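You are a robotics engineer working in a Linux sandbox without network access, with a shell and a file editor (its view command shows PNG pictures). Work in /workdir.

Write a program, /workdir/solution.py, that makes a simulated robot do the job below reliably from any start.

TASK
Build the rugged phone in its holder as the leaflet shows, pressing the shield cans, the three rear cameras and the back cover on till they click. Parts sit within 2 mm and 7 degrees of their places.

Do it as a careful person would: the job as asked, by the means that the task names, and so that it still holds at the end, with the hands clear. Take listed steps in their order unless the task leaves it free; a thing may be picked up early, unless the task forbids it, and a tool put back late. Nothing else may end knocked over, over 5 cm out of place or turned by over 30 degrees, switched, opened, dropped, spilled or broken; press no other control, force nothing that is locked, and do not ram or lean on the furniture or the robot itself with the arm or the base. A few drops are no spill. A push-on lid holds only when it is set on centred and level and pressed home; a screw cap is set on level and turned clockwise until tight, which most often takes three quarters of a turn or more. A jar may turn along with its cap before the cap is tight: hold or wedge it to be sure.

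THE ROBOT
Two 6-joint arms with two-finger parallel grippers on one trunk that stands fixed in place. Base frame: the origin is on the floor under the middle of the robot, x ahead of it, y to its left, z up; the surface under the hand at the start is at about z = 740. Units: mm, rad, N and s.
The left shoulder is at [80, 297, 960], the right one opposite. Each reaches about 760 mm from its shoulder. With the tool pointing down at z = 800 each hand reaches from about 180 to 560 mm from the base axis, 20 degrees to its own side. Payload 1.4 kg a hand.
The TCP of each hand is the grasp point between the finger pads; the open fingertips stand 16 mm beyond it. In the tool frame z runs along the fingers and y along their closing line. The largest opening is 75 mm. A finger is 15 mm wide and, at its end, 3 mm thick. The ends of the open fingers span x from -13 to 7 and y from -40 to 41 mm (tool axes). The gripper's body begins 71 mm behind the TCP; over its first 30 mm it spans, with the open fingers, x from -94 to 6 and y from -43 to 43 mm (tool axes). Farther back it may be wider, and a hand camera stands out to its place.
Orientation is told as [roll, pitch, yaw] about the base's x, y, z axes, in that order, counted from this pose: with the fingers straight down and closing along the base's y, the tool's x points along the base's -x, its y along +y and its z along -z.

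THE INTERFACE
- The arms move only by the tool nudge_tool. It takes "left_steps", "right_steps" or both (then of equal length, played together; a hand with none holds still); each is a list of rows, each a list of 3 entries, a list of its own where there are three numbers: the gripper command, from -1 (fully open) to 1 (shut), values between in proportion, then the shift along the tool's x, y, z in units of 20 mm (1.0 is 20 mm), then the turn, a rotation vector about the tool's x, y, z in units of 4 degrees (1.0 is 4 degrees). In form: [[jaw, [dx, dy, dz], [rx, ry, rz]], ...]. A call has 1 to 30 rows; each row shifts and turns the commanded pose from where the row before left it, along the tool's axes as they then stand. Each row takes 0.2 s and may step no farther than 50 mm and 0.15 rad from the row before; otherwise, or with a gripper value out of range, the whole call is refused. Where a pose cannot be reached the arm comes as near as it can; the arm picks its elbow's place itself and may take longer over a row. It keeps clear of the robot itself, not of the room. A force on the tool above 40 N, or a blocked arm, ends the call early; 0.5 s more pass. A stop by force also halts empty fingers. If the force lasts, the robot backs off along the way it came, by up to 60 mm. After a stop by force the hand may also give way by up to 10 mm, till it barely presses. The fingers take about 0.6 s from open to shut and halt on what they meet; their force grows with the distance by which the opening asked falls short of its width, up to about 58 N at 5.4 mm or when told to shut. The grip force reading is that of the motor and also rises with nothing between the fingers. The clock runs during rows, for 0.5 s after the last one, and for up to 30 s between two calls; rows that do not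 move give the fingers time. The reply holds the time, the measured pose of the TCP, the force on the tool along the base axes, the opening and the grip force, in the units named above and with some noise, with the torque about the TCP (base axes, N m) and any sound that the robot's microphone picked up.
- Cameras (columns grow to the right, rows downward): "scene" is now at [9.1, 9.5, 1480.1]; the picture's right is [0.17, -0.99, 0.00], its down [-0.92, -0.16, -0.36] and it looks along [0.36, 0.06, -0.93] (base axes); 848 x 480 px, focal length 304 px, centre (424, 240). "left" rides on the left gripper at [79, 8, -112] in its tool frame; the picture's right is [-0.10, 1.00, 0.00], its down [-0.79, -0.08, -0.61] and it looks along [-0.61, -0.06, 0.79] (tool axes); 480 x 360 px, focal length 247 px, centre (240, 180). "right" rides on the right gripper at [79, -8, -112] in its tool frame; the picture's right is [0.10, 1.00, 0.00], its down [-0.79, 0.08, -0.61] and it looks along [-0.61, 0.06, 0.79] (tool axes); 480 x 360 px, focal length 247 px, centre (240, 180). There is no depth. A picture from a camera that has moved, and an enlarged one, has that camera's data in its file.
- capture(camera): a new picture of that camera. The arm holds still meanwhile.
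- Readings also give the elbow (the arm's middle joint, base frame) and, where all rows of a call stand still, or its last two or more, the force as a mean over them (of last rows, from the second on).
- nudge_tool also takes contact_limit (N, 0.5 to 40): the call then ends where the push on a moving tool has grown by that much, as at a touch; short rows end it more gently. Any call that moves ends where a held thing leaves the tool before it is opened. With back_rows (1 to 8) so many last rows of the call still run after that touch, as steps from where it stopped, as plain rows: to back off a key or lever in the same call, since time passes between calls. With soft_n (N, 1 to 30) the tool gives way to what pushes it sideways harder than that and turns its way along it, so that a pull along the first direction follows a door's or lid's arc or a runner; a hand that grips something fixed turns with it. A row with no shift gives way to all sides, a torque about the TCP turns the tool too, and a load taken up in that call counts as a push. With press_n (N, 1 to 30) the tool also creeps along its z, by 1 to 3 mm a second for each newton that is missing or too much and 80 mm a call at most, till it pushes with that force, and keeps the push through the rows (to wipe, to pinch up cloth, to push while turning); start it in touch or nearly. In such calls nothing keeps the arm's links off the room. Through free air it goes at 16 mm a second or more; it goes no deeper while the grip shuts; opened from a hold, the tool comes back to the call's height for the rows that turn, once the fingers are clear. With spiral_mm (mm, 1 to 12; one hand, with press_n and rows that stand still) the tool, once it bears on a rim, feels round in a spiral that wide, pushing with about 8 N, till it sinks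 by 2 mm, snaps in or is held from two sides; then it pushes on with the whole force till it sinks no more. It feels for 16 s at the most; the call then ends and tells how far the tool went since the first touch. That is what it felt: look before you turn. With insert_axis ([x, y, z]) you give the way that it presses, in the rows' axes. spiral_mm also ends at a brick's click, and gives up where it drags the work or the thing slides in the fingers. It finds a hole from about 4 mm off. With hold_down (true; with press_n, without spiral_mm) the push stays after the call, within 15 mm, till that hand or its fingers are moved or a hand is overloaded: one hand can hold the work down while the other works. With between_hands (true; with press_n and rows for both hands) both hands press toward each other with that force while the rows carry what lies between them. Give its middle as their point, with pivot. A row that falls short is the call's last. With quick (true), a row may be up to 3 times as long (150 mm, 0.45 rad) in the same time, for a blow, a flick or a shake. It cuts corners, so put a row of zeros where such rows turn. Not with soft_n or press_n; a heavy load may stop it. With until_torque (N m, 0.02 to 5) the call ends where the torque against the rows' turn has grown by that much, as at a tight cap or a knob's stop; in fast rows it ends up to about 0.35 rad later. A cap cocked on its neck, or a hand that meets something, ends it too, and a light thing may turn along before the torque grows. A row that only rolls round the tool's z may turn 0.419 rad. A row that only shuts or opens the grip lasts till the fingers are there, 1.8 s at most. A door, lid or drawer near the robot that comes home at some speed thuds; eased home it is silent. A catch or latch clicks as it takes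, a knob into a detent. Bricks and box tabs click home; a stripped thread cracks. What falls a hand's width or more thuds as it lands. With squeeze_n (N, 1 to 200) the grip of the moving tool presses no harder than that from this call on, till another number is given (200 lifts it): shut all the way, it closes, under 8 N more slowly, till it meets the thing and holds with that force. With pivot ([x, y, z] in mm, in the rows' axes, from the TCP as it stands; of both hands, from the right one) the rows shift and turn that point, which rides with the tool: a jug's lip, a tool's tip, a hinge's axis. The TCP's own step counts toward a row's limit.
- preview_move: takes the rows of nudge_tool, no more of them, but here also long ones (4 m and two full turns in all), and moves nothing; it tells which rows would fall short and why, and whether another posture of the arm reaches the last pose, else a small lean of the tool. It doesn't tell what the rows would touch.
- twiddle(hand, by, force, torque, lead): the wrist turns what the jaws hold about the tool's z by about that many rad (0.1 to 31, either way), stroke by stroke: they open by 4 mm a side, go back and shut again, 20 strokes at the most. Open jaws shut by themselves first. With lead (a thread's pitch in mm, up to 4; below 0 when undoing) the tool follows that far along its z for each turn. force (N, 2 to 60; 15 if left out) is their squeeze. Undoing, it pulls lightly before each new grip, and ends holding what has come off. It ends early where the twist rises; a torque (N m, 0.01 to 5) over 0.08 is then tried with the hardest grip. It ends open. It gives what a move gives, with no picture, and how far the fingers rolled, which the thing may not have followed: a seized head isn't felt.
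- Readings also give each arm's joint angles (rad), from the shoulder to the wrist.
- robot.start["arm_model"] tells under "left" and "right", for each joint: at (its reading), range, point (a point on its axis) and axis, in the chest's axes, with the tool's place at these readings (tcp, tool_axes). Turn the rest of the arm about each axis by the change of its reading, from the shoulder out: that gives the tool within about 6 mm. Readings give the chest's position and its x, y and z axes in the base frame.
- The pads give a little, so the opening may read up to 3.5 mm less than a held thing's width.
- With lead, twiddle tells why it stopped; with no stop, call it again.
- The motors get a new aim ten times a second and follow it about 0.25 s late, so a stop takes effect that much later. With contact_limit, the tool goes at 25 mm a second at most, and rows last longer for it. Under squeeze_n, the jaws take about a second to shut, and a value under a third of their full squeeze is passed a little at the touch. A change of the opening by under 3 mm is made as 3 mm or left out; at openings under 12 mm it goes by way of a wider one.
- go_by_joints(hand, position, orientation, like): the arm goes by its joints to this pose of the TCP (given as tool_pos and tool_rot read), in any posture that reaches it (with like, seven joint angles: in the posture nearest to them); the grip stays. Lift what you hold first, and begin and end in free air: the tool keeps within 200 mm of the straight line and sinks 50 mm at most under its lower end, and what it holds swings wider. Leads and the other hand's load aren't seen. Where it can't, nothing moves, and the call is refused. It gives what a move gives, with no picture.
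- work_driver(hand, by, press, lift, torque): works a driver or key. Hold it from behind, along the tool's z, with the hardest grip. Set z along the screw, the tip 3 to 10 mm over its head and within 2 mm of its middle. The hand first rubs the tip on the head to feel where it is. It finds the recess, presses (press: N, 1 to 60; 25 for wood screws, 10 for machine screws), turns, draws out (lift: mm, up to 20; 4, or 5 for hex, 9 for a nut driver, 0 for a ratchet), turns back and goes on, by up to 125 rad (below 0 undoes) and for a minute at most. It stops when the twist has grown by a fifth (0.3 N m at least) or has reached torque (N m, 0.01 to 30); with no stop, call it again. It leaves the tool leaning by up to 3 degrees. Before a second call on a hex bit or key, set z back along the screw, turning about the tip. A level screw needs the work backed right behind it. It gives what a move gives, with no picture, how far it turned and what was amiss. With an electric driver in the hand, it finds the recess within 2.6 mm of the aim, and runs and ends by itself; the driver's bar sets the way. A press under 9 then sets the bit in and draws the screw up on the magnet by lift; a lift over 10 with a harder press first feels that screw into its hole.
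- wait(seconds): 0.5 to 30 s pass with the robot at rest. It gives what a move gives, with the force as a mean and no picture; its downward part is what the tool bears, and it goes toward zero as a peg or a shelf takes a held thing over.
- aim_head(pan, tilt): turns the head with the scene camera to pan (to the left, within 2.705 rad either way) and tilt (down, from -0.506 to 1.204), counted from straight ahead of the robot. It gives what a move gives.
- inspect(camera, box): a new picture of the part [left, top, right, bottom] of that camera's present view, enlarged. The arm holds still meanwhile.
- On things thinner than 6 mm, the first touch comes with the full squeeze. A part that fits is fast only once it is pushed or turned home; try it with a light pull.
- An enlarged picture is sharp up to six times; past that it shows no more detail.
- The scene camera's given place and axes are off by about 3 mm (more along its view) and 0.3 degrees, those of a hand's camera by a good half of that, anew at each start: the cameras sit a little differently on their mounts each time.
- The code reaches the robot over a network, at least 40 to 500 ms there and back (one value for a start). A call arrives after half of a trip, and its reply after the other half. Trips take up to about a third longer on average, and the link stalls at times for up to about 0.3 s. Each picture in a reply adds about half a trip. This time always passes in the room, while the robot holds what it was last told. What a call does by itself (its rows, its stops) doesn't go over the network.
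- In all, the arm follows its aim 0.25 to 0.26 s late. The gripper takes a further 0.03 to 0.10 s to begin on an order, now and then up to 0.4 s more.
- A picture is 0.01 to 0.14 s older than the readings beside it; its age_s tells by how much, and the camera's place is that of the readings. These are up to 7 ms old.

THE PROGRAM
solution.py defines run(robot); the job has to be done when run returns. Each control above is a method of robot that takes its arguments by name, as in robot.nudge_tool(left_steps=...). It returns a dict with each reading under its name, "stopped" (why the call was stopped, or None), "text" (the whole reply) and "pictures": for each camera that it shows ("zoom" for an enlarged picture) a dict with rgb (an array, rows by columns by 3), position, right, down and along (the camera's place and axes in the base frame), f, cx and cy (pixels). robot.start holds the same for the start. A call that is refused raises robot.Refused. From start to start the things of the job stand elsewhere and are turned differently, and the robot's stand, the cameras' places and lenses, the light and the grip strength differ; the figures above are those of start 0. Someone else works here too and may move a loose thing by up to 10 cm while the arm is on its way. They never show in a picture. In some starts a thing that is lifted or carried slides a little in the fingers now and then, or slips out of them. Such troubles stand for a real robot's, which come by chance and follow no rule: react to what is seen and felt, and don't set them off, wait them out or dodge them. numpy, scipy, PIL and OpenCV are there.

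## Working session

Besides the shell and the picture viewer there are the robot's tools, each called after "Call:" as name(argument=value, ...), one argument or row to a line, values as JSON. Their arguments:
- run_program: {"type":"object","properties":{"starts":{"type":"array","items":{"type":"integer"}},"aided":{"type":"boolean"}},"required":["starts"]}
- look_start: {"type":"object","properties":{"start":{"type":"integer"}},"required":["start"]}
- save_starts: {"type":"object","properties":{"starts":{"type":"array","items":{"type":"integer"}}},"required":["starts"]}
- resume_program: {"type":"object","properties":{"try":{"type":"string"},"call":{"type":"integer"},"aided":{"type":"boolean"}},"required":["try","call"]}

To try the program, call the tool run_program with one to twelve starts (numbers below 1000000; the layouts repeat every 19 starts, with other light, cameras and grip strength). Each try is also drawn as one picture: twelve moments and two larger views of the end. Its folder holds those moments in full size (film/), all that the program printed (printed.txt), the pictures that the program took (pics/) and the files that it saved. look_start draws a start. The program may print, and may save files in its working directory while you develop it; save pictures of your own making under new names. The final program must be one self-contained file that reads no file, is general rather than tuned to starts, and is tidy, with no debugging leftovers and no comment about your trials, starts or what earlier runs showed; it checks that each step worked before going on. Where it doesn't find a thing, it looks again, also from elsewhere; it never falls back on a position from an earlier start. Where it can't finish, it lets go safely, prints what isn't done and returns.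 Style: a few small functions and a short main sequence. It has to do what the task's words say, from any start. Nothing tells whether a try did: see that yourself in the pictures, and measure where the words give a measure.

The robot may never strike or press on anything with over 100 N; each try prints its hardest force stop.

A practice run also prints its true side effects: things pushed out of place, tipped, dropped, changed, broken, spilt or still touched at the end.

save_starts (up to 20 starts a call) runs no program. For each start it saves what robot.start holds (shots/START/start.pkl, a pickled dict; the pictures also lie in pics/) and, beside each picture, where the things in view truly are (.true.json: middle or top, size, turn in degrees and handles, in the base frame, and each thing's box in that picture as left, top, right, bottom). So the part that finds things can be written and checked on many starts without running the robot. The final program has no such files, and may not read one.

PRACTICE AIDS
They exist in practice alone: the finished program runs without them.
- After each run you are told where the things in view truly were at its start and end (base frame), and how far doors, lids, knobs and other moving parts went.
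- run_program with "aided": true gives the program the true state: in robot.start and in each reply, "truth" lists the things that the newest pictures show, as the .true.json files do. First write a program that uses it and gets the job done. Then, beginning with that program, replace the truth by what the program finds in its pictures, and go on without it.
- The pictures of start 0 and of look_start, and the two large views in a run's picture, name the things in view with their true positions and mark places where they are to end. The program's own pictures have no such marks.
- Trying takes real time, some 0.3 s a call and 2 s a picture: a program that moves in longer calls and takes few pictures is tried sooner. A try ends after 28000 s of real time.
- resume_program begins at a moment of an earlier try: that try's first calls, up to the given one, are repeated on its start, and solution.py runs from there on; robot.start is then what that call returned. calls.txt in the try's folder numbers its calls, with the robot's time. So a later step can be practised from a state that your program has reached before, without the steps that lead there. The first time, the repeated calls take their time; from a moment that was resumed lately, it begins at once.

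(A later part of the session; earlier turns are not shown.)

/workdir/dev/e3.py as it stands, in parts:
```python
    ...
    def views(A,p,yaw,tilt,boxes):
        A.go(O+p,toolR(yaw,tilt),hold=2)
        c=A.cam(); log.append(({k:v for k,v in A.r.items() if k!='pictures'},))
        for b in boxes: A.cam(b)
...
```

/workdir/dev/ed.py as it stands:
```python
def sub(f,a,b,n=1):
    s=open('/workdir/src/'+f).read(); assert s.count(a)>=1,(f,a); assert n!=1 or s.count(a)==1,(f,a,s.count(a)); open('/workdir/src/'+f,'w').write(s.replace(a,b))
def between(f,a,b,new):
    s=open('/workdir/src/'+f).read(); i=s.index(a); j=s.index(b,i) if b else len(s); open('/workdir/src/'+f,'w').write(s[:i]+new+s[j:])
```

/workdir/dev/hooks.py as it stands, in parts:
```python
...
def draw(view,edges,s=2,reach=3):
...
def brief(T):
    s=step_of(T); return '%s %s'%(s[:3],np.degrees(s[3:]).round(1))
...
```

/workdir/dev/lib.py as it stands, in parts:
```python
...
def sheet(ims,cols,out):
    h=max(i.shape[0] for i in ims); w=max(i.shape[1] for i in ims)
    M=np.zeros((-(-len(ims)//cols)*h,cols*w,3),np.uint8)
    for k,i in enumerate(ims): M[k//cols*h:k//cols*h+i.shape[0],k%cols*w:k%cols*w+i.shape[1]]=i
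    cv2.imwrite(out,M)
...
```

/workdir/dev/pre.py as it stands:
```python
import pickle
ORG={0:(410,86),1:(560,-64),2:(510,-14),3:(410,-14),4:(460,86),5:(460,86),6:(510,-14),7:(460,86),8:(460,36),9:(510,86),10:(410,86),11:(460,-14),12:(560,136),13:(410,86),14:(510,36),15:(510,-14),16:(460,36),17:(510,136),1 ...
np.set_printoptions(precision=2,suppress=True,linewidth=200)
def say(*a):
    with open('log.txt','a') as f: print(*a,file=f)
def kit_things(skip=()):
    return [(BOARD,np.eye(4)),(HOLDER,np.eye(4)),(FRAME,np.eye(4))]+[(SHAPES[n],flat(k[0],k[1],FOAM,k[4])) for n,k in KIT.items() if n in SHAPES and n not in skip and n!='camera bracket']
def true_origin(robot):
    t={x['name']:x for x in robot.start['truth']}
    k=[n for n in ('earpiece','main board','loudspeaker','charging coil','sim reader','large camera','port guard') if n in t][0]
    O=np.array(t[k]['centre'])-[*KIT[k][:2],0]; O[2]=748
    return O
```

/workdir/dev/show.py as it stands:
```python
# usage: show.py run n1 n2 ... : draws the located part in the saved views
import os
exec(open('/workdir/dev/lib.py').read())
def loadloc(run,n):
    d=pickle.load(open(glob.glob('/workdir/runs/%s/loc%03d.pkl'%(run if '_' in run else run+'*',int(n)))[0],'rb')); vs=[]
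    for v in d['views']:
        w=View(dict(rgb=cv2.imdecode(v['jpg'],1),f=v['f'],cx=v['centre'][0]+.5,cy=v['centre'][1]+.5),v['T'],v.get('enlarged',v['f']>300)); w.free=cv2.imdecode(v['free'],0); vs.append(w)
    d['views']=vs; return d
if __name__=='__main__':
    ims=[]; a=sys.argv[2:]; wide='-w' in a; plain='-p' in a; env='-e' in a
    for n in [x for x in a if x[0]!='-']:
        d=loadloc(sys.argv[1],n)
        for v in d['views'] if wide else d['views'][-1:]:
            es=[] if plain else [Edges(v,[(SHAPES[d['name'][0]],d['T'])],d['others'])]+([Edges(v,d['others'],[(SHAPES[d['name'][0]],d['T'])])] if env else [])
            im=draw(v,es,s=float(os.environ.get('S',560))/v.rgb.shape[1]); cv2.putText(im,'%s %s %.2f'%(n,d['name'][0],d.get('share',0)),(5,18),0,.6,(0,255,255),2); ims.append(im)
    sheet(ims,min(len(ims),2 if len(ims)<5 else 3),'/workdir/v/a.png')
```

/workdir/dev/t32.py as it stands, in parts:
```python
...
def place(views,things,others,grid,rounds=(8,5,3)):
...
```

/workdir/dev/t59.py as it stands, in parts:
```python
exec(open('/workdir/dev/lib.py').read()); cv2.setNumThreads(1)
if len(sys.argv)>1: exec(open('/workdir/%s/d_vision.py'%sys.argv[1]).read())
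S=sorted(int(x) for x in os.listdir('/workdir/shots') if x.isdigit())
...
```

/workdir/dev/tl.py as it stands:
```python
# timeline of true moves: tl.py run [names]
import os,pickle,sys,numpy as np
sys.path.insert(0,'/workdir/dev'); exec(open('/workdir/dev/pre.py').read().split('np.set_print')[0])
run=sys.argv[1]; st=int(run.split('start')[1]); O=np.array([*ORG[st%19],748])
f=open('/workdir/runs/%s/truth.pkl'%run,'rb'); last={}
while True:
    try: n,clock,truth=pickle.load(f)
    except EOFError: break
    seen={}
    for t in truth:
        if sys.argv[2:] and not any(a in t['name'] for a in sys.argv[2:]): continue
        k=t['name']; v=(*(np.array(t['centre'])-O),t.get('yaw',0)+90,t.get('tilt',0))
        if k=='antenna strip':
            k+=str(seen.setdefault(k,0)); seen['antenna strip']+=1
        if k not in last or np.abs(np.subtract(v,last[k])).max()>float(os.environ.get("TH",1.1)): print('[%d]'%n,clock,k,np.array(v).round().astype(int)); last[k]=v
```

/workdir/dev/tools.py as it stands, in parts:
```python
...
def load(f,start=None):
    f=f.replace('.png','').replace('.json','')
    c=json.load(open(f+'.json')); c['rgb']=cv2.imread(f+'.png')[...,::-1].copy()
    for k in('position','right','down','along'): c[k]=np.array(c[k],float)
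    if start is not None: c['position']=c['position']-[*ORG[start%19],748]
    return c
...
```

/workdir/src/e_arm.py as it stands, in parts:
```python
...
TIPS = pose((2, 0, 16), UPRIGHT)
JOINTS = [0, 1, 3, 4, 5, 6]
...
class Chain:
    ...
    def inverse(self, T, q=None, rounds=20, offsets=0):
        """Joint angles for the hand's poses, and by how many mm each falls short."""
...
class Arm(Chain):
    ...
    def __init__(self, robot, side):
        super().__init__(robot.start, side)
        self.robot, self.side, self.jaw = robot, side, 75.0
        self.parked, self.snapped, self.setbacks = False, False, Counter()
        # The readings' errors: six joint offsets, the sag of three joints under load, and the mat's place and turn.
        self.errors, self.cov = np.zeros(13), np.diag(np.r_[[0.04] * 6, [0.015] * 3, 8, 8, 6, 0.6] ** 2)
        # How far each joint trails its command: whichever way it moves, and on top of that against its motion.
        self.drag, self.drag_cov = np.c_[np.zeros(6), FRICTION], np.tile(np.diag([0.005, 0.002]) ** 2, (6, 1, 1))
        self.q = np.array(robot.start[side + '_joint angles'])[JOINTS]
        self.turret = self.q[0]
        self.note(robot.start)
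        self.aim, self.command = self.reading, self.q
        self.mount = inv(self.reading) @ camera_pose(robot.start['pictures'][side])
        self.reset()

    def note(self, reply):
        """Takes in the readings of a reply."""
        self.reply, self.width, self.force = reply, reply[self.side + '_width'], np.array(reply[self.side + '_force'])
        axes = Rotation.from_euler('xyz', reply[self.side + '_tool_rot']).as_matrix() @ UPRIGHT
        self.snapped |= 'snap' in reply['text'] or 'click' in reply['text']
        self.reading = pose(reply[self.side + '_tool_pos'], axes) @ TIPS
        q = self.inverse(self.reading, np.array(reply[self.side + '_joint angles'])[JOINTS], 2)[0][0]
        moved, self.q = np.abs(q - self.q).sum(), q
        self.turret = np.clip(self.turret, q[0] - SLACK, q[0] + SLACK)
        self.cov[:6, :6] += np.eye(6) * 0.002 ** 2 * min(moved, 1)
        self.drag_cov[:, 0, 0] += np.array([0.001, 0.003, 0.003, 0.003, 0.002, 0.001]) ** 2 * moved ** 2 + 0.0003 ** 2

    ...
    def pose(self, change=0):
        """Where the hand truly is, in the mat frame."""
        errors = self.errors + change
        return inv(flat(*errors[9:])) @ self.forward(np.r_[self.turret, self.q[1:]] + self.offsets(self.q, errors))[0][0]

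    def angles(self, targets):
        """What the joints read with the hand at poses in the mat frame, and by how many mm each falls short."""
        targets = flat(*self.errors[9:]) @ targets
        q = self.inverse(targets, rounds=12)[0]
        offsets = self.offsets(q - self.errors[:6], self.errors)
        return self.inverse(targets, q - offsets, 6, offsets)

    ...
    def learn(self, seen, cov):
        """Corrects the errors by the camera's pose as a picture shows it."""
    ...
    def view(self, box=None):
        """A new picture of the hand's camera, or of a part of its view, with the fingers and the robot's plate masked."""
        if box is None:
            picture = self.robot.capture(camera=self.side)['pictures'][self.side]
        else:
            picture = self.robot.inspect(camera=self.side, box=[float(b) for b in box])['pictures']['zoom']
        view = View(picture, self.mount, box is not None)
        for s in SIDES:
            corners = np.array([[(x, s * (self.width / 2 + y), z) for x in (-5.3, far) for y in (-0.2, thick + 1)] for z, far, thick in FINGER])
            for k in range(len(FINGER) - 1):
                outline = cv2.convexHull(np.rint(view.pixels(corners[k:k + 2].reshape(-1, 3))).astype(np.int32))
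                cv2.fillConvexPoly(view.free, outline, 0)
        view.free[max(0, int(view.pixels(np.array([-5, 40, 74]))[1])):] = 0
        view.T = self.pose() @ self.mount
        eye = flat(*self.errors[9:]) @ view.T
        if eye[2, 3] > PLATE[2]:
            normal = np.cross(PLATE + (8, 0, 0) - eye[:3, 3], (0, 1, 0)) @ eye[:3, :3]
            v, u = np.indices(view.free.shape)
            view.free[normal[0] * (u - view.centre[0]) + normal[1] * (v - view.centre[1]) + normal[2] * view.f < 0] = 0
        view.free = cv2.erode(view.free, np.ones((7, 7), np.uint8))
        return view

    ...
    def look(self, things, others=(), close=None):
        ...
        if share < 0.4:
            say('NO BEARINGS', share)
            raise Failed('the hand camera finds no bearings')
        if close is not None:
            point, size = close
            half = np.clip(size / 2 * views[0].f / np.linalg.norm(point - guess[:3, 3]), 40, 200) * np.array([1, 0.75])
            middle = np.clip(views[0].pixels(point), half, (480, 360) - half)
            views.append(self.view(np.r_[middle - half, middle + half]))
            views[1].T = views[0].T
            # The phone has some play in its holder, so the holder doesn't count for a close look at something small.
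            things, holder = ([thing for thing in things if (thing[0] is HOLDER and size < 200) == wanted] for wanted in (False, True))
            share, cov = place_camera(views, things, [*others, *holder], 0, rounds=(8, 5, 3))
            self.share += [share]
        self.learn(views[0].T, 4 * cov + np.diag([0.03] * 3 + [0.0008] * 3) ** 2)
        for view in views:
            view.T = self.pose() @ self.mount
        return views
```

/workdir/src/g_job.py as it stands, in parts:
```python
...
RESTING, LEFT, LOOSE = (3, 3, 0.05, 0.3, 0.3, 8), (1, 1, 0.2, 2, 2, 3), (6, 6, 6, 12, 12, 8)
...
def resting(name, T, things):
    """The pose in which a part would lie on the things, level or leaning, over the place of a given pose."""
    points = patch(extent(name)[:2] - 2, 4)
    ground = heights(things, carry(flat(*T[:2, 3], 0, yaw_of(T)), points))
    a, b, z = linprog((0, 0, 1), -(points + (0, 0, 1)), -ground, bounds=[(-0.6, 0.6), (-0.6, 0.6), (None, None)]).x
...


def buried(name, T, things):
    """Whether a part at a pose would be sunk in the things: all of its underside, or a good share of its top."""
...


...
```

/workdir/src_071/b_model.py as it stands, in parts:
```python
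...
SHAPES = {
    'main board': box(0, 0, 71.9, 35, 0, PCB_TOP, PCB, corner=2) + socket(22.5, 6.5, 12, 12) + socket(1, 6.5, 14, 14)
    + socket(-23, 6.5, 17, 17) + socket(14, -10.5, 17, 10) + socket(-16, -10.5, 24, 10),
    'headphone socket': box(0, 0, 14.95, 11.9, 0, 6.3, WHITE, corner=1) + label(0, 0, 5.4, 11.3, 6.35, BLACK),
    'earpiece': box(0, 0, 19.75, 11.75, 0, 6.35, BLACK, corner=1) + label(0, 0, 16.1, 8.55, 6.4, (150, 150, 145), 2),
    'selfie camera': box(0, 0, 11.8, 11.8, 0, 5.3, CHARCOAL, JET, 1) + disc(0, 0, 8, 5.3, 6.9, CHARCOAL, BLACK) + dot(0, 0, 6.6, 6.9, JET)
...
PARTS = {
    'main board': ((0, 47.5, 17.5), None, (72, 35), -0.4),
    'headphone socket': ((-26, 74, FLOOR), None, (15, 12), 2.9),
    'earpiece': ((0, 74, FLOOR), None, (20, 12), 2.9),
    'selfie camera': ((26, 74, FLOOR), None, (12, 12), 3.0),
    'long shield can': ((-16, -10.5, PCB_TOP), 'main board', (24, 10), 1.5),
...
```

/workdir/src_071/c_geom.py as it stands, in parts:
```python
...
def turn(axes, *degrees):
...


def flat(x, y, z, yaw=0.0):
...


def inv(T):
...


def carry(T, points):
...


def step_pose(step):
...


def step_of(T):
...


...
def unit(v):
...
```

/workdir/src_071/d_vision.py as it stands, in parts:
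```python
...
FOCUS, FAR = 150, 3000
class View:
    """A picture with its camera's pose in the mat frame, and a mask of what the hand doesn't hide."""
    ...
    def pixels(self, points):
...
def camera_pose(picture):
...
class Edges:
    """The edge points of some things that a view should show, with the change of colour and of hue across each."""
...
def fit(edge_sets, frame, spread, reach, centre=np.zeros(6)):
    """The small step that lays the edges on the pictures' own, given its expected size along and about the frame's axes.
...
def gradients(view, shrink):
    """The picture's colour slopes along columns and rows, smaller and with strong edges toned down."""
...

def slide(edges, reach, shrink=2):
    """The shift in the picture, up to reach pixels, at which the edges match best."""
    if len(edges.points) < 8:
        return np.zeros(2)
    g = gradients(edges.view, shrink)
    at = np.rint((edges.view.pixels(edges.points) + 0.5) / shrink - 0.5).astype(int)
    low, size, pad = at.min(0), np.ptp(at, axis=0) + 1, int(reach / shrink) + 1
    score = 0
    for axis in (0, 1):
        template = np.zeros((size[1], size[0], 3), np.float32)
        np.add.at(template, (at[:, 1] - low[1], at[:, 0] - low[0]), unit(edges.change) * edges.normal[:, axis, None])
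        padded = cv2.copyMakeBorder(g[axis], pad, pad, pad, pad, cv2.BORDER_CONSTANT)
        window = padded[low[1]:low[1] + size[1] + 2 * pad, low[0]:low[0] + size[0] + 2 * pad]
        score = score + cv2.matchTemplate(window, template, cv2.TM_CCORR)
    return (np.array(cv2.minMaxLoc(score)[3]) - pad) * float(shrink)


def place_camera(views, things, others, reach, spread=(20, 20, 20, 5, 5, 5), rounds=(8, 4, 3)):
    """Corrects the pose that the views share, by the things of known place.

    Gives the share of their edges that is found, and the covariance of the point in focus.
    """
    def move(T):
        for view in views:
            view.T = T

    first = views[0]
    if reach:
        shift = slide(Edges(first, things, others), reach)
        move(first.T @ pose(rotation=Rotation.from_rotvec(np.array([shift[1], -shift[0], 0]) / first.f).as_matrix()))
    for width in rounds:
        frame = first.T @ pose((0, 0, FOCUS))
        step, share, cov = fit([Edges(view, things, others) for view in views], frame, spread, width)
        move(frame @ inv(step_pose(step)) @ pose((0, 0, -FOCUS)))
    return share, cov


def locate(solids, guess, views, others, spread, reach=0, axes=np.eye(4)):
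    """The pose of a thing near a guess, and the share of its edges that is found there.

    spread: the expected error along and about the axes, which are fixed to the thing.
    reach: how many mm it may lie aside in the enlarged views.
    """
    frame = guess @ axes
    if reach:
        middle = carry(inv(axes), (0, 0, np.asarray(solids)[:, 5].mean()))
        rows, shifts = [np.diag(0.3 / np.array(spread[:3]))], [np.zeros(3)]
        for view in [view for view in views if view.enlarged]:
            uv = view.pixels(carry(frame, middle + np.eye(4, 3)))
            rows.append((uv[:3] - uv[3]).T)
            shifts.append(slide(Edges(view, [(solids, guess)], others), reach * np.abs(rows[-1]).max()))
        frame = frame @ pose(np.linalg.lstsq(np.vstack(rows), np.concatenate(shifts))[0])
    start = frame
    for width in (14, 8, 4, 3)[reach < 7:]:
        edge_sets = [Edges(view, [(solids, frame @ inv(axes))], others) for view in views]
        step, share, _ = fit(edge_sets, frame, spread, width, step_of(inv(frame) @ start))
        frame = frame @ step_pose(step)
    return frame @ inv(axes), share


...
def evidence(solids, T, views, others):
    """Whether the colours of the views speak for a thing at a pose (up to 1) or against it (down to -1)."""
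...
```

```bash
cd /workdir; export OMP_NUM_THREADS=1 OPENBLAS_NUM_THREADS=1; cat dev/ed.py; python3 - <<'E'
exec(open('/workdir/dev/ed.py').read())
between('d_vision.py','def slide(edges','def place_camera','''def grid(*ranges):
    """All points whose coordinates go from -reach to reach, for each given (reach, step)."""
    return np.stack(np.meshgrid(*(step * np.arange(-int(reach / step), int(reach / step) + 1) for reach, step in ranges)), -1).reshape(-1, len(ranges))


def slide(edges, shifts):
    """How well the edges match the picture at each of the shifts in pixels, the smaller ones a little better."""
    score = -1e-4 * np.linalg.norm(shifts, axis=1)
    if len(edges.points) < 8:
        return score
    at, (u, v) = np.rint((edges.view.pixels(edges.points) + 0.5) / 2 - 0.5).astype(int), np.rint(shifts.T / 2).astype(int)
    low, size, pad = at.min(0), np.ptp(at, axis=0) + 1, np.abs([u, v]).max()
    for axis, layer in enumerate(gradients(edges.view, 2)):
        template = np.zeros((size[1], size[0], 3), np.float32)
        np.add.at(template, (at[:, 1] - low[1], at[:, 0] - low[0]), unit(edges.change) * edges.normal[:, axis, None])
        padded = cv2.copyMakeBorder(layer, pad, pad, pad, pad, cv2.BORDER_CONSTANT)
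        window = padded[low[1]:low[1] + size[1] + 2 * pad, low[0]:low[0] + size[0] + 2 * pad]
        score = score + cv2.matchTemplate(window, template, cv2.TM_CCORR)[v + pad, u + pad]
    return score


''')
sub('d_vision.py','''        shift = slide(Edges(first, things, others), reach)
''','''        shifts = grid((reach, 2), (reach, 2))
        shift = shifts[slide(Edges(first, things, others), shifts).argmax()]
''')
between('d_vision.py','''    if reach:
        middle = carry(inv(axes)''','''    start = frame''','''    if reach:
        middle = carry(guess, (0, 0, np.asarray(solids)[:, 5].mean()))
        moves = grid(*((reach * size / max(spread[:3]), step) for size, step in zip(spread, (0.4, 0.4, 1)))) @ frame[:3, :3].T
        scores = [slide(Edges(view, [(solids, guess)], others), view.pixels(middle + moves) - view.pixels(middle)) for view in views if view.enlarged]
        frame = pose(moves[np.argmax(sum(scores) - 1e-4 * np.abs(moves).sum(1))]) @ frame
''')
E
sed -n '/^def locate/,/^def shades/p' src/d_vision.py; (python3 dev/t62.py 0 > /tmp/a0.txt 2>&1 &  python3 dev/t62.py 1 > /tmp/a1.txt 2>&1; wait); cat /tmp/a0.txt /tmp/a1.txt | sed 's/^{.*}//' | cut -c1-400
```

```text
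def sub(f,a,b,n=1):
    s=open('/workdir/src/'+f).read(); assert s.count(a)>=1,(f,a); assert n!=1 or s.count(a)==1,(f,a,s.count(a)); open('/workdir/src/'+f,'w').write(s.replace(a,b))
def between(f,a,b,new):
    s=open('/workdir/src/'+f).read(); i=s.index(a); j=s.index(b,i) if b else len(s); open('/workdir/src/'+f,'w').write(s[:i]+new+s[j:])
def locate(solids, guess, views, others, spread, reach=0, axes=np.eye(4)):
    """The pose of a thing near a guess, and the share of its edges that is found there.

    spread: the expected error along and about the axes, which are fixed to the thing.
    reach: how many mm it may lie aside in the enlarged views.
    """
    frame = guess @ axes
    if reach:
        middle = carry(guess, (0, 0, np.asarray(solids)[:, 5].mean()))
        moves = grid(*((reach * size / max(spread[:3]), step) for size, step in zip(spread, (0.4, 0.4, 1)))) @ frame[:3, :3].T
        scores = [slide(Edges(view, [(solids, guess)], others), view.pixels(middle + moves) - view.pixels(middle)) for view in views if view.enlarged]
        frame = pose(moves[np.argmax(sum(scores) - 1e-4 * np.abs(moves).sum(1))]) @ frame
    start = frame
    for width in (14, 8, 4, 3)[reach < 7:]:
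        edge_sets = [Edges(view, [(solids, frame @ inv(axes))], others) for view in views]
        step, share, _ = fit(edge_sets, frame, spread, width, step_of(inv(frame) @ start))
        frame = frame @ step_pose(step)
    return frame @ inv(axes), share


def shades(view, things, step):
 4.3 s each
[0.33 0.46 0.   7.69]WRONG 57/17:134 t guard t123 g[-0.  5. -7.] [-2.  7. -2.] -355 4
[0.73 0.66 0.   0.55]WRONG 57/17:212 ng coil t12 g[  5.   0. -12.] [-0. -0. -2.] -178 11
[  0.33   0.38   0.   173.73]WRONG 57/6:111 t board t180 g[-174.  -18.   -2.] [-172.   -8.   -6.] -284 32
[  0.37   0.37   0.   309.32]WRONG 57/6:123 t board t180 g[-173.  267.   -2.] [-158.  266.   -7.] -104 3
[0.41 0.36 0.   0.34]WRONG 58/4:53 t board t16 g[-1. 10. -1.] [ 0.  1. -2.] 5 22
[0.54 0.54 0.   0.54]WRONG 59/81:21 bracket t0 g[-1. -0. -3.] [ 1.  0. -3.] 0 5
[0.48 0.71 0.   5.55]WRONG 68/123:48  camera t0 g[ 0.  0. -4.] [-3.  2. -1.] 0 0
[0.65 0.46 0.   0.41]WRONG 70/126:89  reader t0 g[ 1.  0. -3.] [-0. -0. -3.] -179 0
[0.52 0.76 0.   3.4 ]WRONG 71/146:85 bracket t22 g[-3.  2. -4.] [ 2.  0. -5.] 1 21
 4.3 s each
[0.62 0.46 0.   6.64]WRONG 57/17:152 t guard t123 g[ 5.  1. -7.] [ 2.  5. -8.] -180 25
[0.76 0.44 0.   0.97]WRONG 57/6:186 t guard t18 g[-0.  1. -1.] [-0.  0. -3.] 0 9
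[0.66 0.51 0.   2.26]WRONG 57/8:129 t guard t17 g[ 2.  4. 31.] [-0. -2. -2.] 0 0
[0.33 0.27 0.   1.54]MISS 58/4:80 t board t26 g[  3.   3. -13.] 
[0.68 0.74 0.   3.02]WRONG 71/139:88 speaker t0 g[ 0.  0. -4.] [ 1.  2. -6.] 0 7
```

```bash
cd /workdir; export OMP_NUM_THREADS=1 OPENBLAS_NUM_THREADS=1; cat > dev/t81.py <<'E'
exec(open('/workdir/dev/show.py').read().split("if __name__")[0])
run,n=sys.argv[1],int(sys.argv[2]); d=loadloc(run,n); name=d['name'][0]; solids=SHAPES[name]; views=d['views']; close=views[1::2]; others=d['others']
guess=loadloc(run,n-4)['guess']; goal=pose(PARTS[name][0]) if not PARTS[name][1] else pose(PARTS["main board"][0])@pose(PARTS[name][0])
def show(tag,F,sh): print(tag,'->',brief(F),round(sh,2),round(evidence(solids,F,close,others),2),'B'*int(buried(name,F,others)),'| all views',*(lambda G,s:(brief(G),round(s,2),round(evidence(solids,G,close,others),2)))(*locate(solids,F,views,others,LOOSE)))
print(name,brief(guess))
for T in (guess,goal): show('left',*locate(solids,T,close,others,LEFT))
starts=[guess@pose(rotation=turn('xy',*lean)) for lean in ((0,0),(20,0),(-20,0),(0,9),(0,-9))]+[resting(name,guess@flat(0,0,0,yaw),others) for yaw in (0,-20,20)]
for T in starts: show('  ',*locate(solids,T,close,others,LOOSE,15))
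E
python3 dev/t81.py 068_start123 48; python3 dev/t81.py 071_start139 88;  python3 dev/t81.py 071_start146 85; grep -n -B12 '\[88\]   examined' runs/071_start139/log.txt | grep -v settle | cut -c1-150
```

```text
selfie camera [26.  74.  15.4] [0. 0. 0.]
left -> [26.13 74.68 15.58] [ 0.2 -0.1  0.8] 0.31 0.68  | all views [25.69 74.78 15.85] [0.2 0.  0.6] 0.38 0.69
left -> [26.13 74.68 15.58] [ 0.2 -0.1  0.8] 0.31 0.68  | all views [25.69 74.78 15.85] [0.2 0.  0.6] 0.38 0.69
   -> [25.96 73.04 12.42] [-2.4  1.5 -0.3] 0.58 0.76 B | all views [25.96 73.04 12.42] [-2.4  1.5 -0.3] 0.48 0.76
   -> [26.3  81.36 13.01] [14.7 -1.1  0.2] 0.3 0.4  | all views [26.53 81.42 12.6 ] [14.7 -1.   0.4] 0.34 0.4
   -> [24.7  74.59 15.4 ] [-10.   -2.6  -4.3] 0.41 0.75  | all views [24.59 74.76 15.57] [-2.2 -2.3 -0.3] 0.61 0.78
   -> [22.75 76.46 19.35] [ 2.3 -0.2  0.7] 0.51 0.71  | all views [22.76 76.46 19.35] [ 2.3 -0.3  0.7] 0.48 0.71
   -> [25.97 73.04 12.42] [-2.4  1.5 -0.2] 0.57 0.76 B | all views [25.96 73.04 12.42] [-2.4  1.5 -0.3] 0.48 0.76
   -> [25.96 73.04 12.42] [-2.4  1.5 -0.2] 0.58 0.76 B | all views [25.96 73.04 12.42] [-2.4  1.5 -0.3] 0.48 0.76
   -> [36.81 67.98  8.26] [  0.9   4.3 -20.4] 0.0 -0.8 B | all views [36.05 68.19  9.13] [ -1.2   6.3 -19.3] 0.31 -0.29
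   -> [35.56 66.07  9.65] [-3.4  8.5 19.9] 0.24 -0.05 B | all views [36.03 66.23  9.17] [-4.4  7.4 20.1] 0.32 -0.31
loudspeaker [-21.  -56.5  15.4] [0. 0. 0.]
left -> [-21.44 -56.34  15.42] [0.6 0.2 0. ] 0.43 0.75  | all views [-20.27 -54.8   13.26] [ 7.5 -0.5 -0.2] 0.69 0.74
left -> [-21.44 -56.34  15.42] [0.6 0.2 0. ] 0.43 0.75  | all views [-20.27 -54.8   13.26] [ 7.5 -0.5 -0.2] 0.69 0.74
   -> [-20.26 -54.79  13.25] [ 7.5 -0.5 -0.2] 0.67 0.74  | all views [-20.25 -54.78  13.24] [ 7.5 -0.6 -0.3] 0.68 0.74
   -> [-19.45 -52.69  11.77] [21.3 -0.6 -0.2] 0.44 0.72  | all views [-19.45 -52.69  11.77] [21.3 -0.5 -0.2] 0.48 0.72
   -> [-10.6  -52.61  -1.98] [-20.   0.   0.] 0.0 0.0 B | all views [-10.6  -52.61  -1.98] [-20.   0.   0.] 0.0 0.0
   -> [-23.39 -54.95  13.63] [ 7.3 12.6  3.9] 0.59 0.73  | all views [-23.4  -54.98  13.64] [ 7.2 12.6  4. ] 0.61 0.73
   -> [-18.46 -54.86  13.34] [ 7.3 -6.2 -2.2] 0.59 0.7  | all views [-18.45 -54.86  13.34] [ 7.3 -6.5 -2.3] 0.61 0.7
   -> [-20.27 -54.79  13.25] [ 7.5 -0.5 -0.2] 0.68 0.74  | all views [-20.25 -54.78  13.24] [ 7.5 -0.6 -0.3] 0.68 0.74
   -> [-27.18 -53.32   7.12] [ -3.3   3.2 -19.9] 0.0 -0.39 B | all views [-27.18 -53.32   7.12] [ -3.3   3.2 -19.9] 0.0 -0.39
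   -> [-20.58 -58.67  15.32] [-0.3 -0.7 17.8] 0.19 0.58  | all views [-20.55 -58.61  15.28] [ 0.3 -0.9 17.7] 0.25 0.58
camera bracket [-9.67 70.5  21.83] [0. 0. 0.]
left -> [-10.13  70.8   21.81] [-1.1  0.2  0.2] 0.08 0.49  | all views [-8.99 70.39 20.95] [-8.4  1.4  0.5] 0.19 0.54
left -> [ 0.8  48.   18.84] [ 0.1  0.7 -1.4] 0.17 -0.06  | all views [ 1.52 48.51 18.56] [-3.2 -0.7  0.4] 0.19 -0.05
   -> [ 2.28 70.26 13.38] [ 3.2 -0.1  0.5] 0.36 0.54 B | all views [ 2.41 70.3  13.2 ] [ 3.  -0.3  0.5] 0.39 0.54
   -> [ 2.89 72.13  9.61] [15.7 -1.5  0.3] 0.48 0.54 B | all views [ 3.95 70.4  11.78] [-1.  -1.3  0.2] 0.57 0.56
   -> [-4.96 83.39 17.13] [-19.9  -4.6   0.7] 0.24 -0.01  | all views [-4.95 83.28 17.35] [-19.5  -4.6   0.3] 0.27 -0.01
   -> [-1.89 70.17 13.33] [-5.4 -3.1 -0.5] 0.37 0.7 B | all views [-2.33 70.11 13.62] [-6.4 -3.  -0.5] 0.41 0.68
   -> [-2.92 69.96 14.21] [  3.1 -10.4  -2.1] 0.37 0.7 B | all views [-3.08 69.93 14.29] [  2.9 -10.6  -2.2] 0.41 0.7
   -> [-8.24 79.99 24.7 ] [-11.4  -1.7   1.4] 0.22 0.14  | all views [-8.53 79.95 24.74] [-11.9  -2.    1.4] 0.23 0.14
   -> [-10.6   68.53  25.33] [-13.6   1.  -18.3] 0.14 0.39  | all views [-10.28  68.42  24.94] [-12.8   0.8 -18.3] 0.16 0.4
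   -> [-9.91 74.6  26.9 ] [-12.1   3.6  19.7] 0.08 0.3  | all views [-9.38 74.5  26.38] [-11.4   3.3  19.5] 0.13 0.31
237-[79]    see [0.93 0.94] 0.95 [-0.08 -0.06 -0.  ] [-0.  0. -0.] ev 0.47
239-  gripped 26.9 of 28 in hand [-0.16  0.17 -0.83] [0.12 0.06 0.01]
240-[80]    in hand 0.90 [0.55 0.06 0.  ] [-0.1 -0.1  0.1]
243-[81]    in hand 0.88 [0.55 0.06 0.01] [-0.1  0.   0.1]
244-  down 0 rim 1.5 1.7 [0.84 0.75] [ 0.03 -0.11  0.49] [ 0.2  0.2 -0.2] F [-3.3 -1.5 -0.9]  width 26.9
245-  released [0. 0. 0.] [0.74 0.33 0.07] 0.0
246-[82]    see [0.84 0.7 ] 0.36 [-0.21  0.44  0.02] [-0.4  0.2 -0. ] | 0.54 [-0.69 -2.48 -0.13] [-1.6 -0.1 -0.4] ev 0.67
247-  left [-0.67 -2.59 -0.13] [-1.6 -0.1 -0.6]
248-FAILED loudspeaker the loudspeaker lies amiss [('left', 47.0), ('right', 40.0)] False
249:[83][84][85][86][87][88]   examined loudspeaker [0.61 0.24 0.61 0.24] [-23.4  -54.98  13.65] 4.9 lean 14.5 evidence 0.73 
```

```bash
cd /workdir; S=480 python3 dev/show.py 071_start139 82 83 -w; python3 dev/tl.py 071_start139 loud
```

```text
[0] None loudspeaker [  43 -255   11    0    0]
[79] None loudspeaker [-22 -61  26   0   1]
[80] None loudspeaker [-21 -57  20   0   0]
[95] None loudspeaker [-22 -57  27   1  11]
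[96] None loudspeaker [-21 -57  23   1  11]
[99] None loudspeaker [-21 -57  19   0   0]
```

View /workdir/v/a.png

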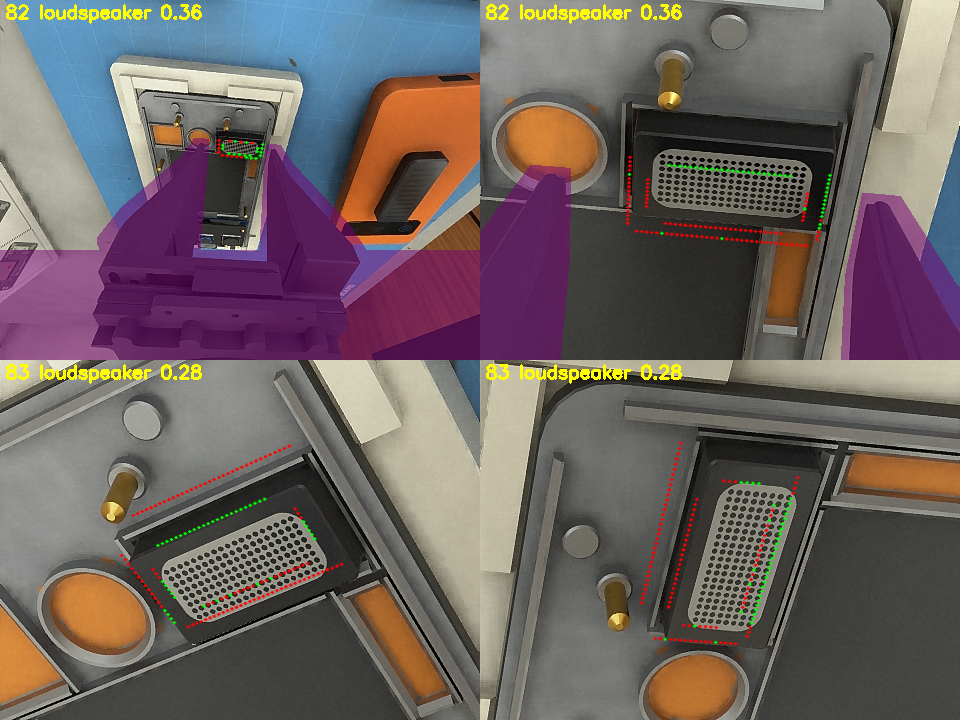

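```bash
cd /workdir; S=640 python3 dev/show.py 071_start139 81 82 -e; TH=0.4 python3 dev/tl.py 071_start139 loud
```

```text
[0] None loudspeaker [  43 -255   11    0    0]
[79] None loudspeaker [-22 -61  26   0   1]
[80] None loudspeaker [-21 -57  20   0   0]
[81] None loudspeaker [-21 -57  19   0   0]
[94] None loudspeaker [-20 -57  19   0   0]
[95] None loudspeaker [-22 -57  27   1  11]
[96] None loudspeaker [-21 -57  23   1  11]
[98] None loudspeaker [-21 -58  23   1  11]
[99] None loudspeaker [-21 -57  19   0   0]
[132] None loudspeaker [-21 -56  19   0   0]
[152] None loudspeaker [-21 -57  19   0   0]
[154] None loudspeaker [-21 -56  19   0   0]
[155] None loudspeaker [-20 -56  19   0   0]
[170] None loudspeaker [-21 -57  19   0   0]
[172] None loudspeaker [-20 -57  19   0   0]
```

View /workdir/v/a.png

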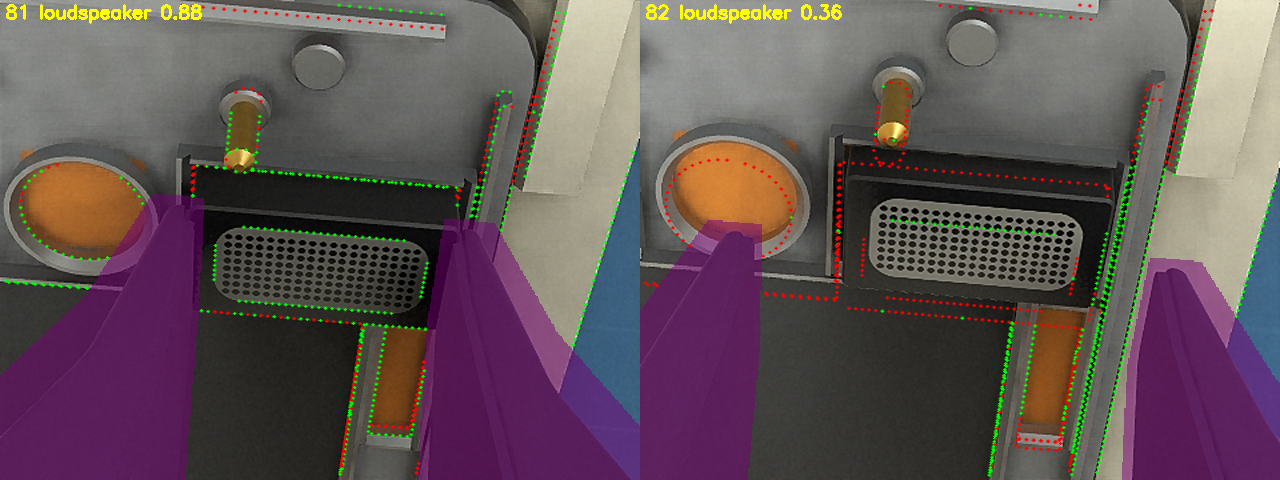

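```bash
cd /workdir; cat > dev/t82.py <<'E'
exec(open('/workdir/dev/show.py').read().split("if __name__")[0])
ims=[]
for a in sys.argv[2:]:
    n,k=map(int,a.split(':')); d=loadloc(sys.argv[1],n); v=d['views'][k]
    ims.append(draw(v,[Edges(v,d['others'],[(SHAPES[d['name'][0]],d['T'])])],s=1.5))
sheet(ims,2,'/workdir/v/a.png')
E
python3 dev/t82.py 071_start139 82:0 82:1 86:1 86:3
```

```text
(no output)
```

View /workdir/v/a.png

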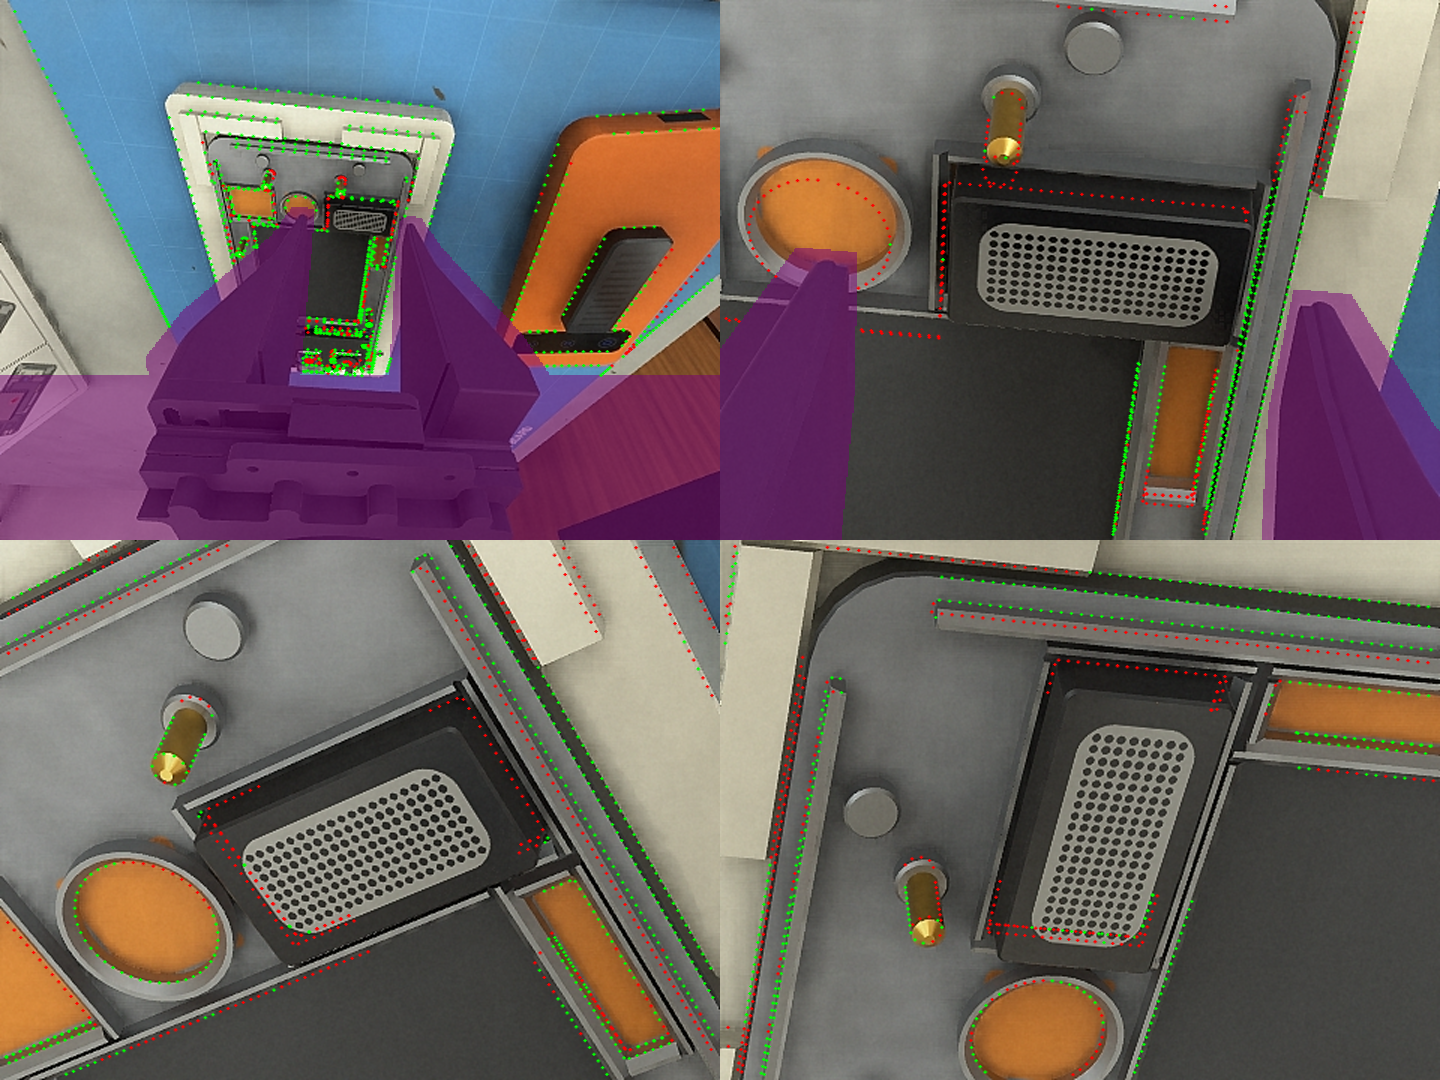

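```bash
cd /workdir; ls runs/071_start139/pics | wc -l; ls runs/071_start139/pics | sed -n '1,12p'; cat runs/071_start139/pics/$(ls runs/071_start139/pics | grep zoom.json | head -1); sed -n '20,30p' runs/071_start139/calls.txt | cut -c1-200
```

```text
644
000_left.json
000_left.png
000_right.json
000_right.png
000_scene.json
000_scene.png
003_scene.json
003_scene.png
016_left.json
016_left.png
025_right.json
025_right.png
{"position": [222.2, -62.1, 1058.4], "right": [-0.3301, 0.9439, 0.0124], "down": [0.625, 0.2087, 0.7522], "along": [0.7074, 0.256, -0.6588], "f": 448.8, "cx": 243.0, "cy": 327.6, "age_s": 0.045}20 38.6 s capture
21 39.3 s preview_move
22 40.2 s go_by_joints
23 40.3 s preview_move
24 44.8 s nudge_tool
25 45.0 s capture
26 45.4 s inspect
27 51.9 s go_by_joints
28 52.0 s preview_move
29 55.9 s nudge_tool
30 56.1 s capture
```

```bash
cd /workdir; cat > dev/t83.py <<'E'
import glob,json,numpy as np,sys
np.set_printoptions(precision=2,suppress=True,linewidth=200)
D=[]
for r in sorted(glob.glob('/workdir/runs/071_*')):
    for z in sorted(glob.glob(r+'/pics/*_zoom.json')):
        n=int(z.split('/')[-1].split('_')[0]); w=glob.glob(r+'/pics/%03d_[lr]*.json'%(n-1))
        if not w: continue
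        a,b=json.load(open(w[0])),json.load(open(z))
        pa,pb=(np.array(c['position'])+150*np.array(c['along']) for c in (a,b))
        D.append((np.linalg.norm(pa-pb),r[-3:],n,pb-pa,a['age_s'],b['age_s']))
d=np.array([x[0] for x in D]); print(len(d),np.percentile(d,[50,90,99,99.9]))
for x in sorted(D,key=lambda x:-x[0])[:14]: print(x)
E
python3 dev/t83.py; grep -n -A8 'released' runs/071_start139/log.txt | grep -B1 -A1 '\[82\]' | head -3
```

```text
1674 [0.09 0.24 0.81 1.45]
(np.float64(2.2040303990644015), '139', 485, array([0.71, 0.51, 2.02]), 0.048, 0.047)
(np.float64(1.546883964620493), '145', 878, array([ 1.44,  0.54, -0.21]), 0.026, 0.053)
(np.float64(1.3991247263914786), '136', 424, array([ 0.77,  1.15, -0.17]), 0.105, 0.097)
(np.float64(1.3272245476933677), '141', 848, array([ 0.71, -0.38,  1.05]), 0.056, 0.031)
(np.float64(1.291297796792052), '141', 217, array([ 0.12,  1.19, -0.5 ]), 0.046, 0.043)
(np.float64(1.202175112036494), '141', 391, array([ 0.15, -1.19,  0.09]), 0.051, 0.052)
(np.float64(1.1671118198355688), '144', 679, array([-0.09,  0.82,  0.83]), 0.103, 0.107)
(np.float64(1.0474850834260123), '143', 668, array([0.44, 0.84, 0.44]), 0.037, 0.027)
(np.float64(1.014162215821478), '139', 569, array([ 0.76, -0.04,  0.67]), 0.047, 0.027)
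(np.float64(0.9685169074414449), '144', 233, array([ 0.89, -0.23,  0.3 ]), 0.121, 0.112)
(np.float64(0.9669798343295477), '145', 1305, array([ 0.06,  0.97, -0.01]), 0.028, 0.023)
(np.float64(0.9483933782982629), '145', 160, array([ 0.25,  0.88, -0.25]), 0.042, 0.047)
(np.float64(0.941660766943174), '147', 837, array([-0.37, -0.86, -0.04]), 0.023, 0.045)
(np.float64(0.8589091919405443), '141', 187, array([-0.29, -0.74,  0.33]), 0.027, 0.048)
245:  released [0. 0. 0.] [0.74 0.33 0.07] 0.0
246-[82]    see [0.84 0.7 ] 0.36 [-0.21  0.44  0.02] [-0.4  0.2 -0. ] | 0.54 [-0.69 -2.48 -0.13] [-1.6 -0.1 -0.4] ev 0.67
247-  left [-0.67 -2.59 -0.13] [-1.6 -0.1 -0.6]
```

```bash
cd /workdir; export OMP_NUM_THREADS=1 OPENBLAS_NUM_THREADS=1; sed -n 97,108p src/e_arm.py; python3 - <<'E'
exec(open('/workdir/dev/ed.py').read())
sub('e_arm.py','''        self.mount = inv(self.reading) @ camera_pose(robot.start['pictures'][side])
''','''        self.mount = self.given_mount = inv(self.reading) @ camera_pose(robot.start['pictures'][side])
''')
sub('e_arm.py','''        self.reading = pose(reply[self.side + '_tool_pos'], axes) @ TIPS
        q = self.inverse(self.reading, np.array(reply[self.side + '_joint angles'])[JOINTS], 2)[0][0]
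        moved, self.q = np.abs(q - self.q).sum(), q
''','''        self.follow(pose(reply[self.side + '_tool_pos'], axes) @ TIPS, np.array(reply[self.side + '_joint angles'])[JOINTS])

    def follow(self, reading, q):
        """Takes in a reading of the hand's pose, with rough joint angles."""
        q = self.inverse(reading, q, 2)[0][0]
        moved, self.q, self.reading = np.abs(q - self.q).sum(), q, reading
''')
sub('e_arm.py','''        view = View(picture, self.mount, box is not None)
''','''        # The joints may creep between two calls.
        say('      drift', box is None, step_of(inv(self.reading) @ camera_pose(picture) @ inv(self.given_mount)) * (1, 1, 1, 1000, 1000, 1000))
        self.follow(camera_pose(picture) @ inv(self.given_mount), self.q)
        view = View(picture, self.mount, box is not None)
''')
sub('e_arm.py','''            views[1].T = views[0].T
''','''            views[1].T = views[0].T @ inv(guess) @ views[1].T
''')
sub('e_arm.py','''        self.learn(views[0].T, 4 * cov + np.diag([0.03] * 3 + [0.0008] * 3) ** 2)
        for view in views:
            view.T = self.pose() @ self.mount
''','''        self.learn(views[-1].T, 4 * cov + np.diag([0.03] * 3 + [0.0008] * 3) ** 2)
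        shift_views(views, self.pose() @ self.mount @ inv(views[-1].T))
''')
between('d_vision.py','def place_camera','def locate','''def shift_views(views, change):
    for view in views:
        view.T = change @ view.T


def place_camera(views, things, others, reach, spread=(20, 20, 20, 5, 5, 5), rounds=(8, 4, 3)):
    """Corrects the poses of the views, all alike, by the things of known place.

    Gives the share of their edges that is found, and the covariance of the point in focus.
    """
    first = views[0]
    if reach:
        shifts = grid((reach, 2), (reach, 2))
        u, v = shifts[slide(Edges(first, things, others), shifts).argmax()] / first.f
        shift_views(views, first.T @ step_pose(np.array([0, 0, 0, v, -u, 0])) @ inv(first.T))
    for width in rounds:
        frame = first.T @ pose((0, 0, FOCUS))
        step, share, cov = fit([Edges(view, things, others) for view in views], frame, spread, width)
        shift_views(views, frame @ inv(step_pose(step)) @ inv(frame))
    return share, cov


''')
E
sed -n '/def look/,$p' src/e_arm.py
```

```text
    def note(self, reply):
        """Takes in the readings of a reply."""
        self.reply, self.width, self.force = reply, reply[self.side + '_width'], np.array(reply[self.side + '_force'])
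        axes = Rotation.from_euler('xyz', reply[self.side + '_tool_rot']).as_matrix() @ UPRIGHT
        self.snapped |= 'snap' in reply['text'] or 'click' in reply['text']
        self.reading = pose(reply[self.side + '_tool_pos'], axes) @ TIPS
        q = self.inverse(self.reading, np.array(reply[self.side + '_joint angles'])[JOINTS], 2)[0][0]
        moved, self.q = np.abs(q - self.q).sum(), q
        self.turret = np.clip(self.turret, q[0] - SLACK, q[0] + SLACK)
        self.cov[:6, :6] += np.eye(6) * 0.002 ** 2 * min(moved, 1)
        self.drag_cov[:, 0, 0] += np.array([0.001, 0.003, 0.003, 0.003, 0.002, 0.001]) ** 2 * moved ** 2 + 0.0003 ** 2
    def look(self, things, others=(), close=None):
        """Looks, finds the hand's true pose by the things of known place, and gives the views.

        close: a point in the mat frame and the size in mm of what is to be seen enlarged round it.
        """
        views = [self.view()]
        guess, best = views[0].T, (0, None, None)
        for reach, roll in ((0, 0), (40, 0), (60, 4), (60, -4), (60, 8), (60, -8)):
            views[0].T = guess @ inv(self.mount) @ flat(0, 0, 0, roll) @ self.mount
            best = max(best, (*place_camera(views, things, others, reach), views[0].T), key=lambda b: b[0])
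            if best[0] > 0.6:
                break
        share, cov, views[0].T = best
        self.share = [share]
        if share < 0.4:
            say('NO BEARINGS', share)
            raise Failed('the hand camera finds no bearings')
        if close is not None:
            point, size = close
            half = np.clip(size / 2 * views[0].f / np.linalg.norm(point - guess[:3, 3]), 40, 200) * np.array([1, 0.75])
            middle = np.clip(views[0].pixels(point), half, (480, 360) - half)
            views.append(self.view(np.r_[middle - half, middle + half]))
            views[1].T = views[0].T @ inv(guess) @ views[1].T
            # The phone has some play in its holder, so the holder doesn't count for a close look at something small.
            things, holder = ([thing for thing in things if (thing[0] is HOLDER and size < 200) == wanted] for wanted in (False, True))
            share, cov = place_camera(views, things, [*others, *holder], 0, rounds=(8, 5, 3))
            self.share += [share]
        self.learn(views[-1].T, 4 * cov + np.diag([0.03] * 3 + [0.0008] * 3) ** 2)
        shift_views(views, self.pose() @ self.mount @ inv(views[-1].T))
        return views
```

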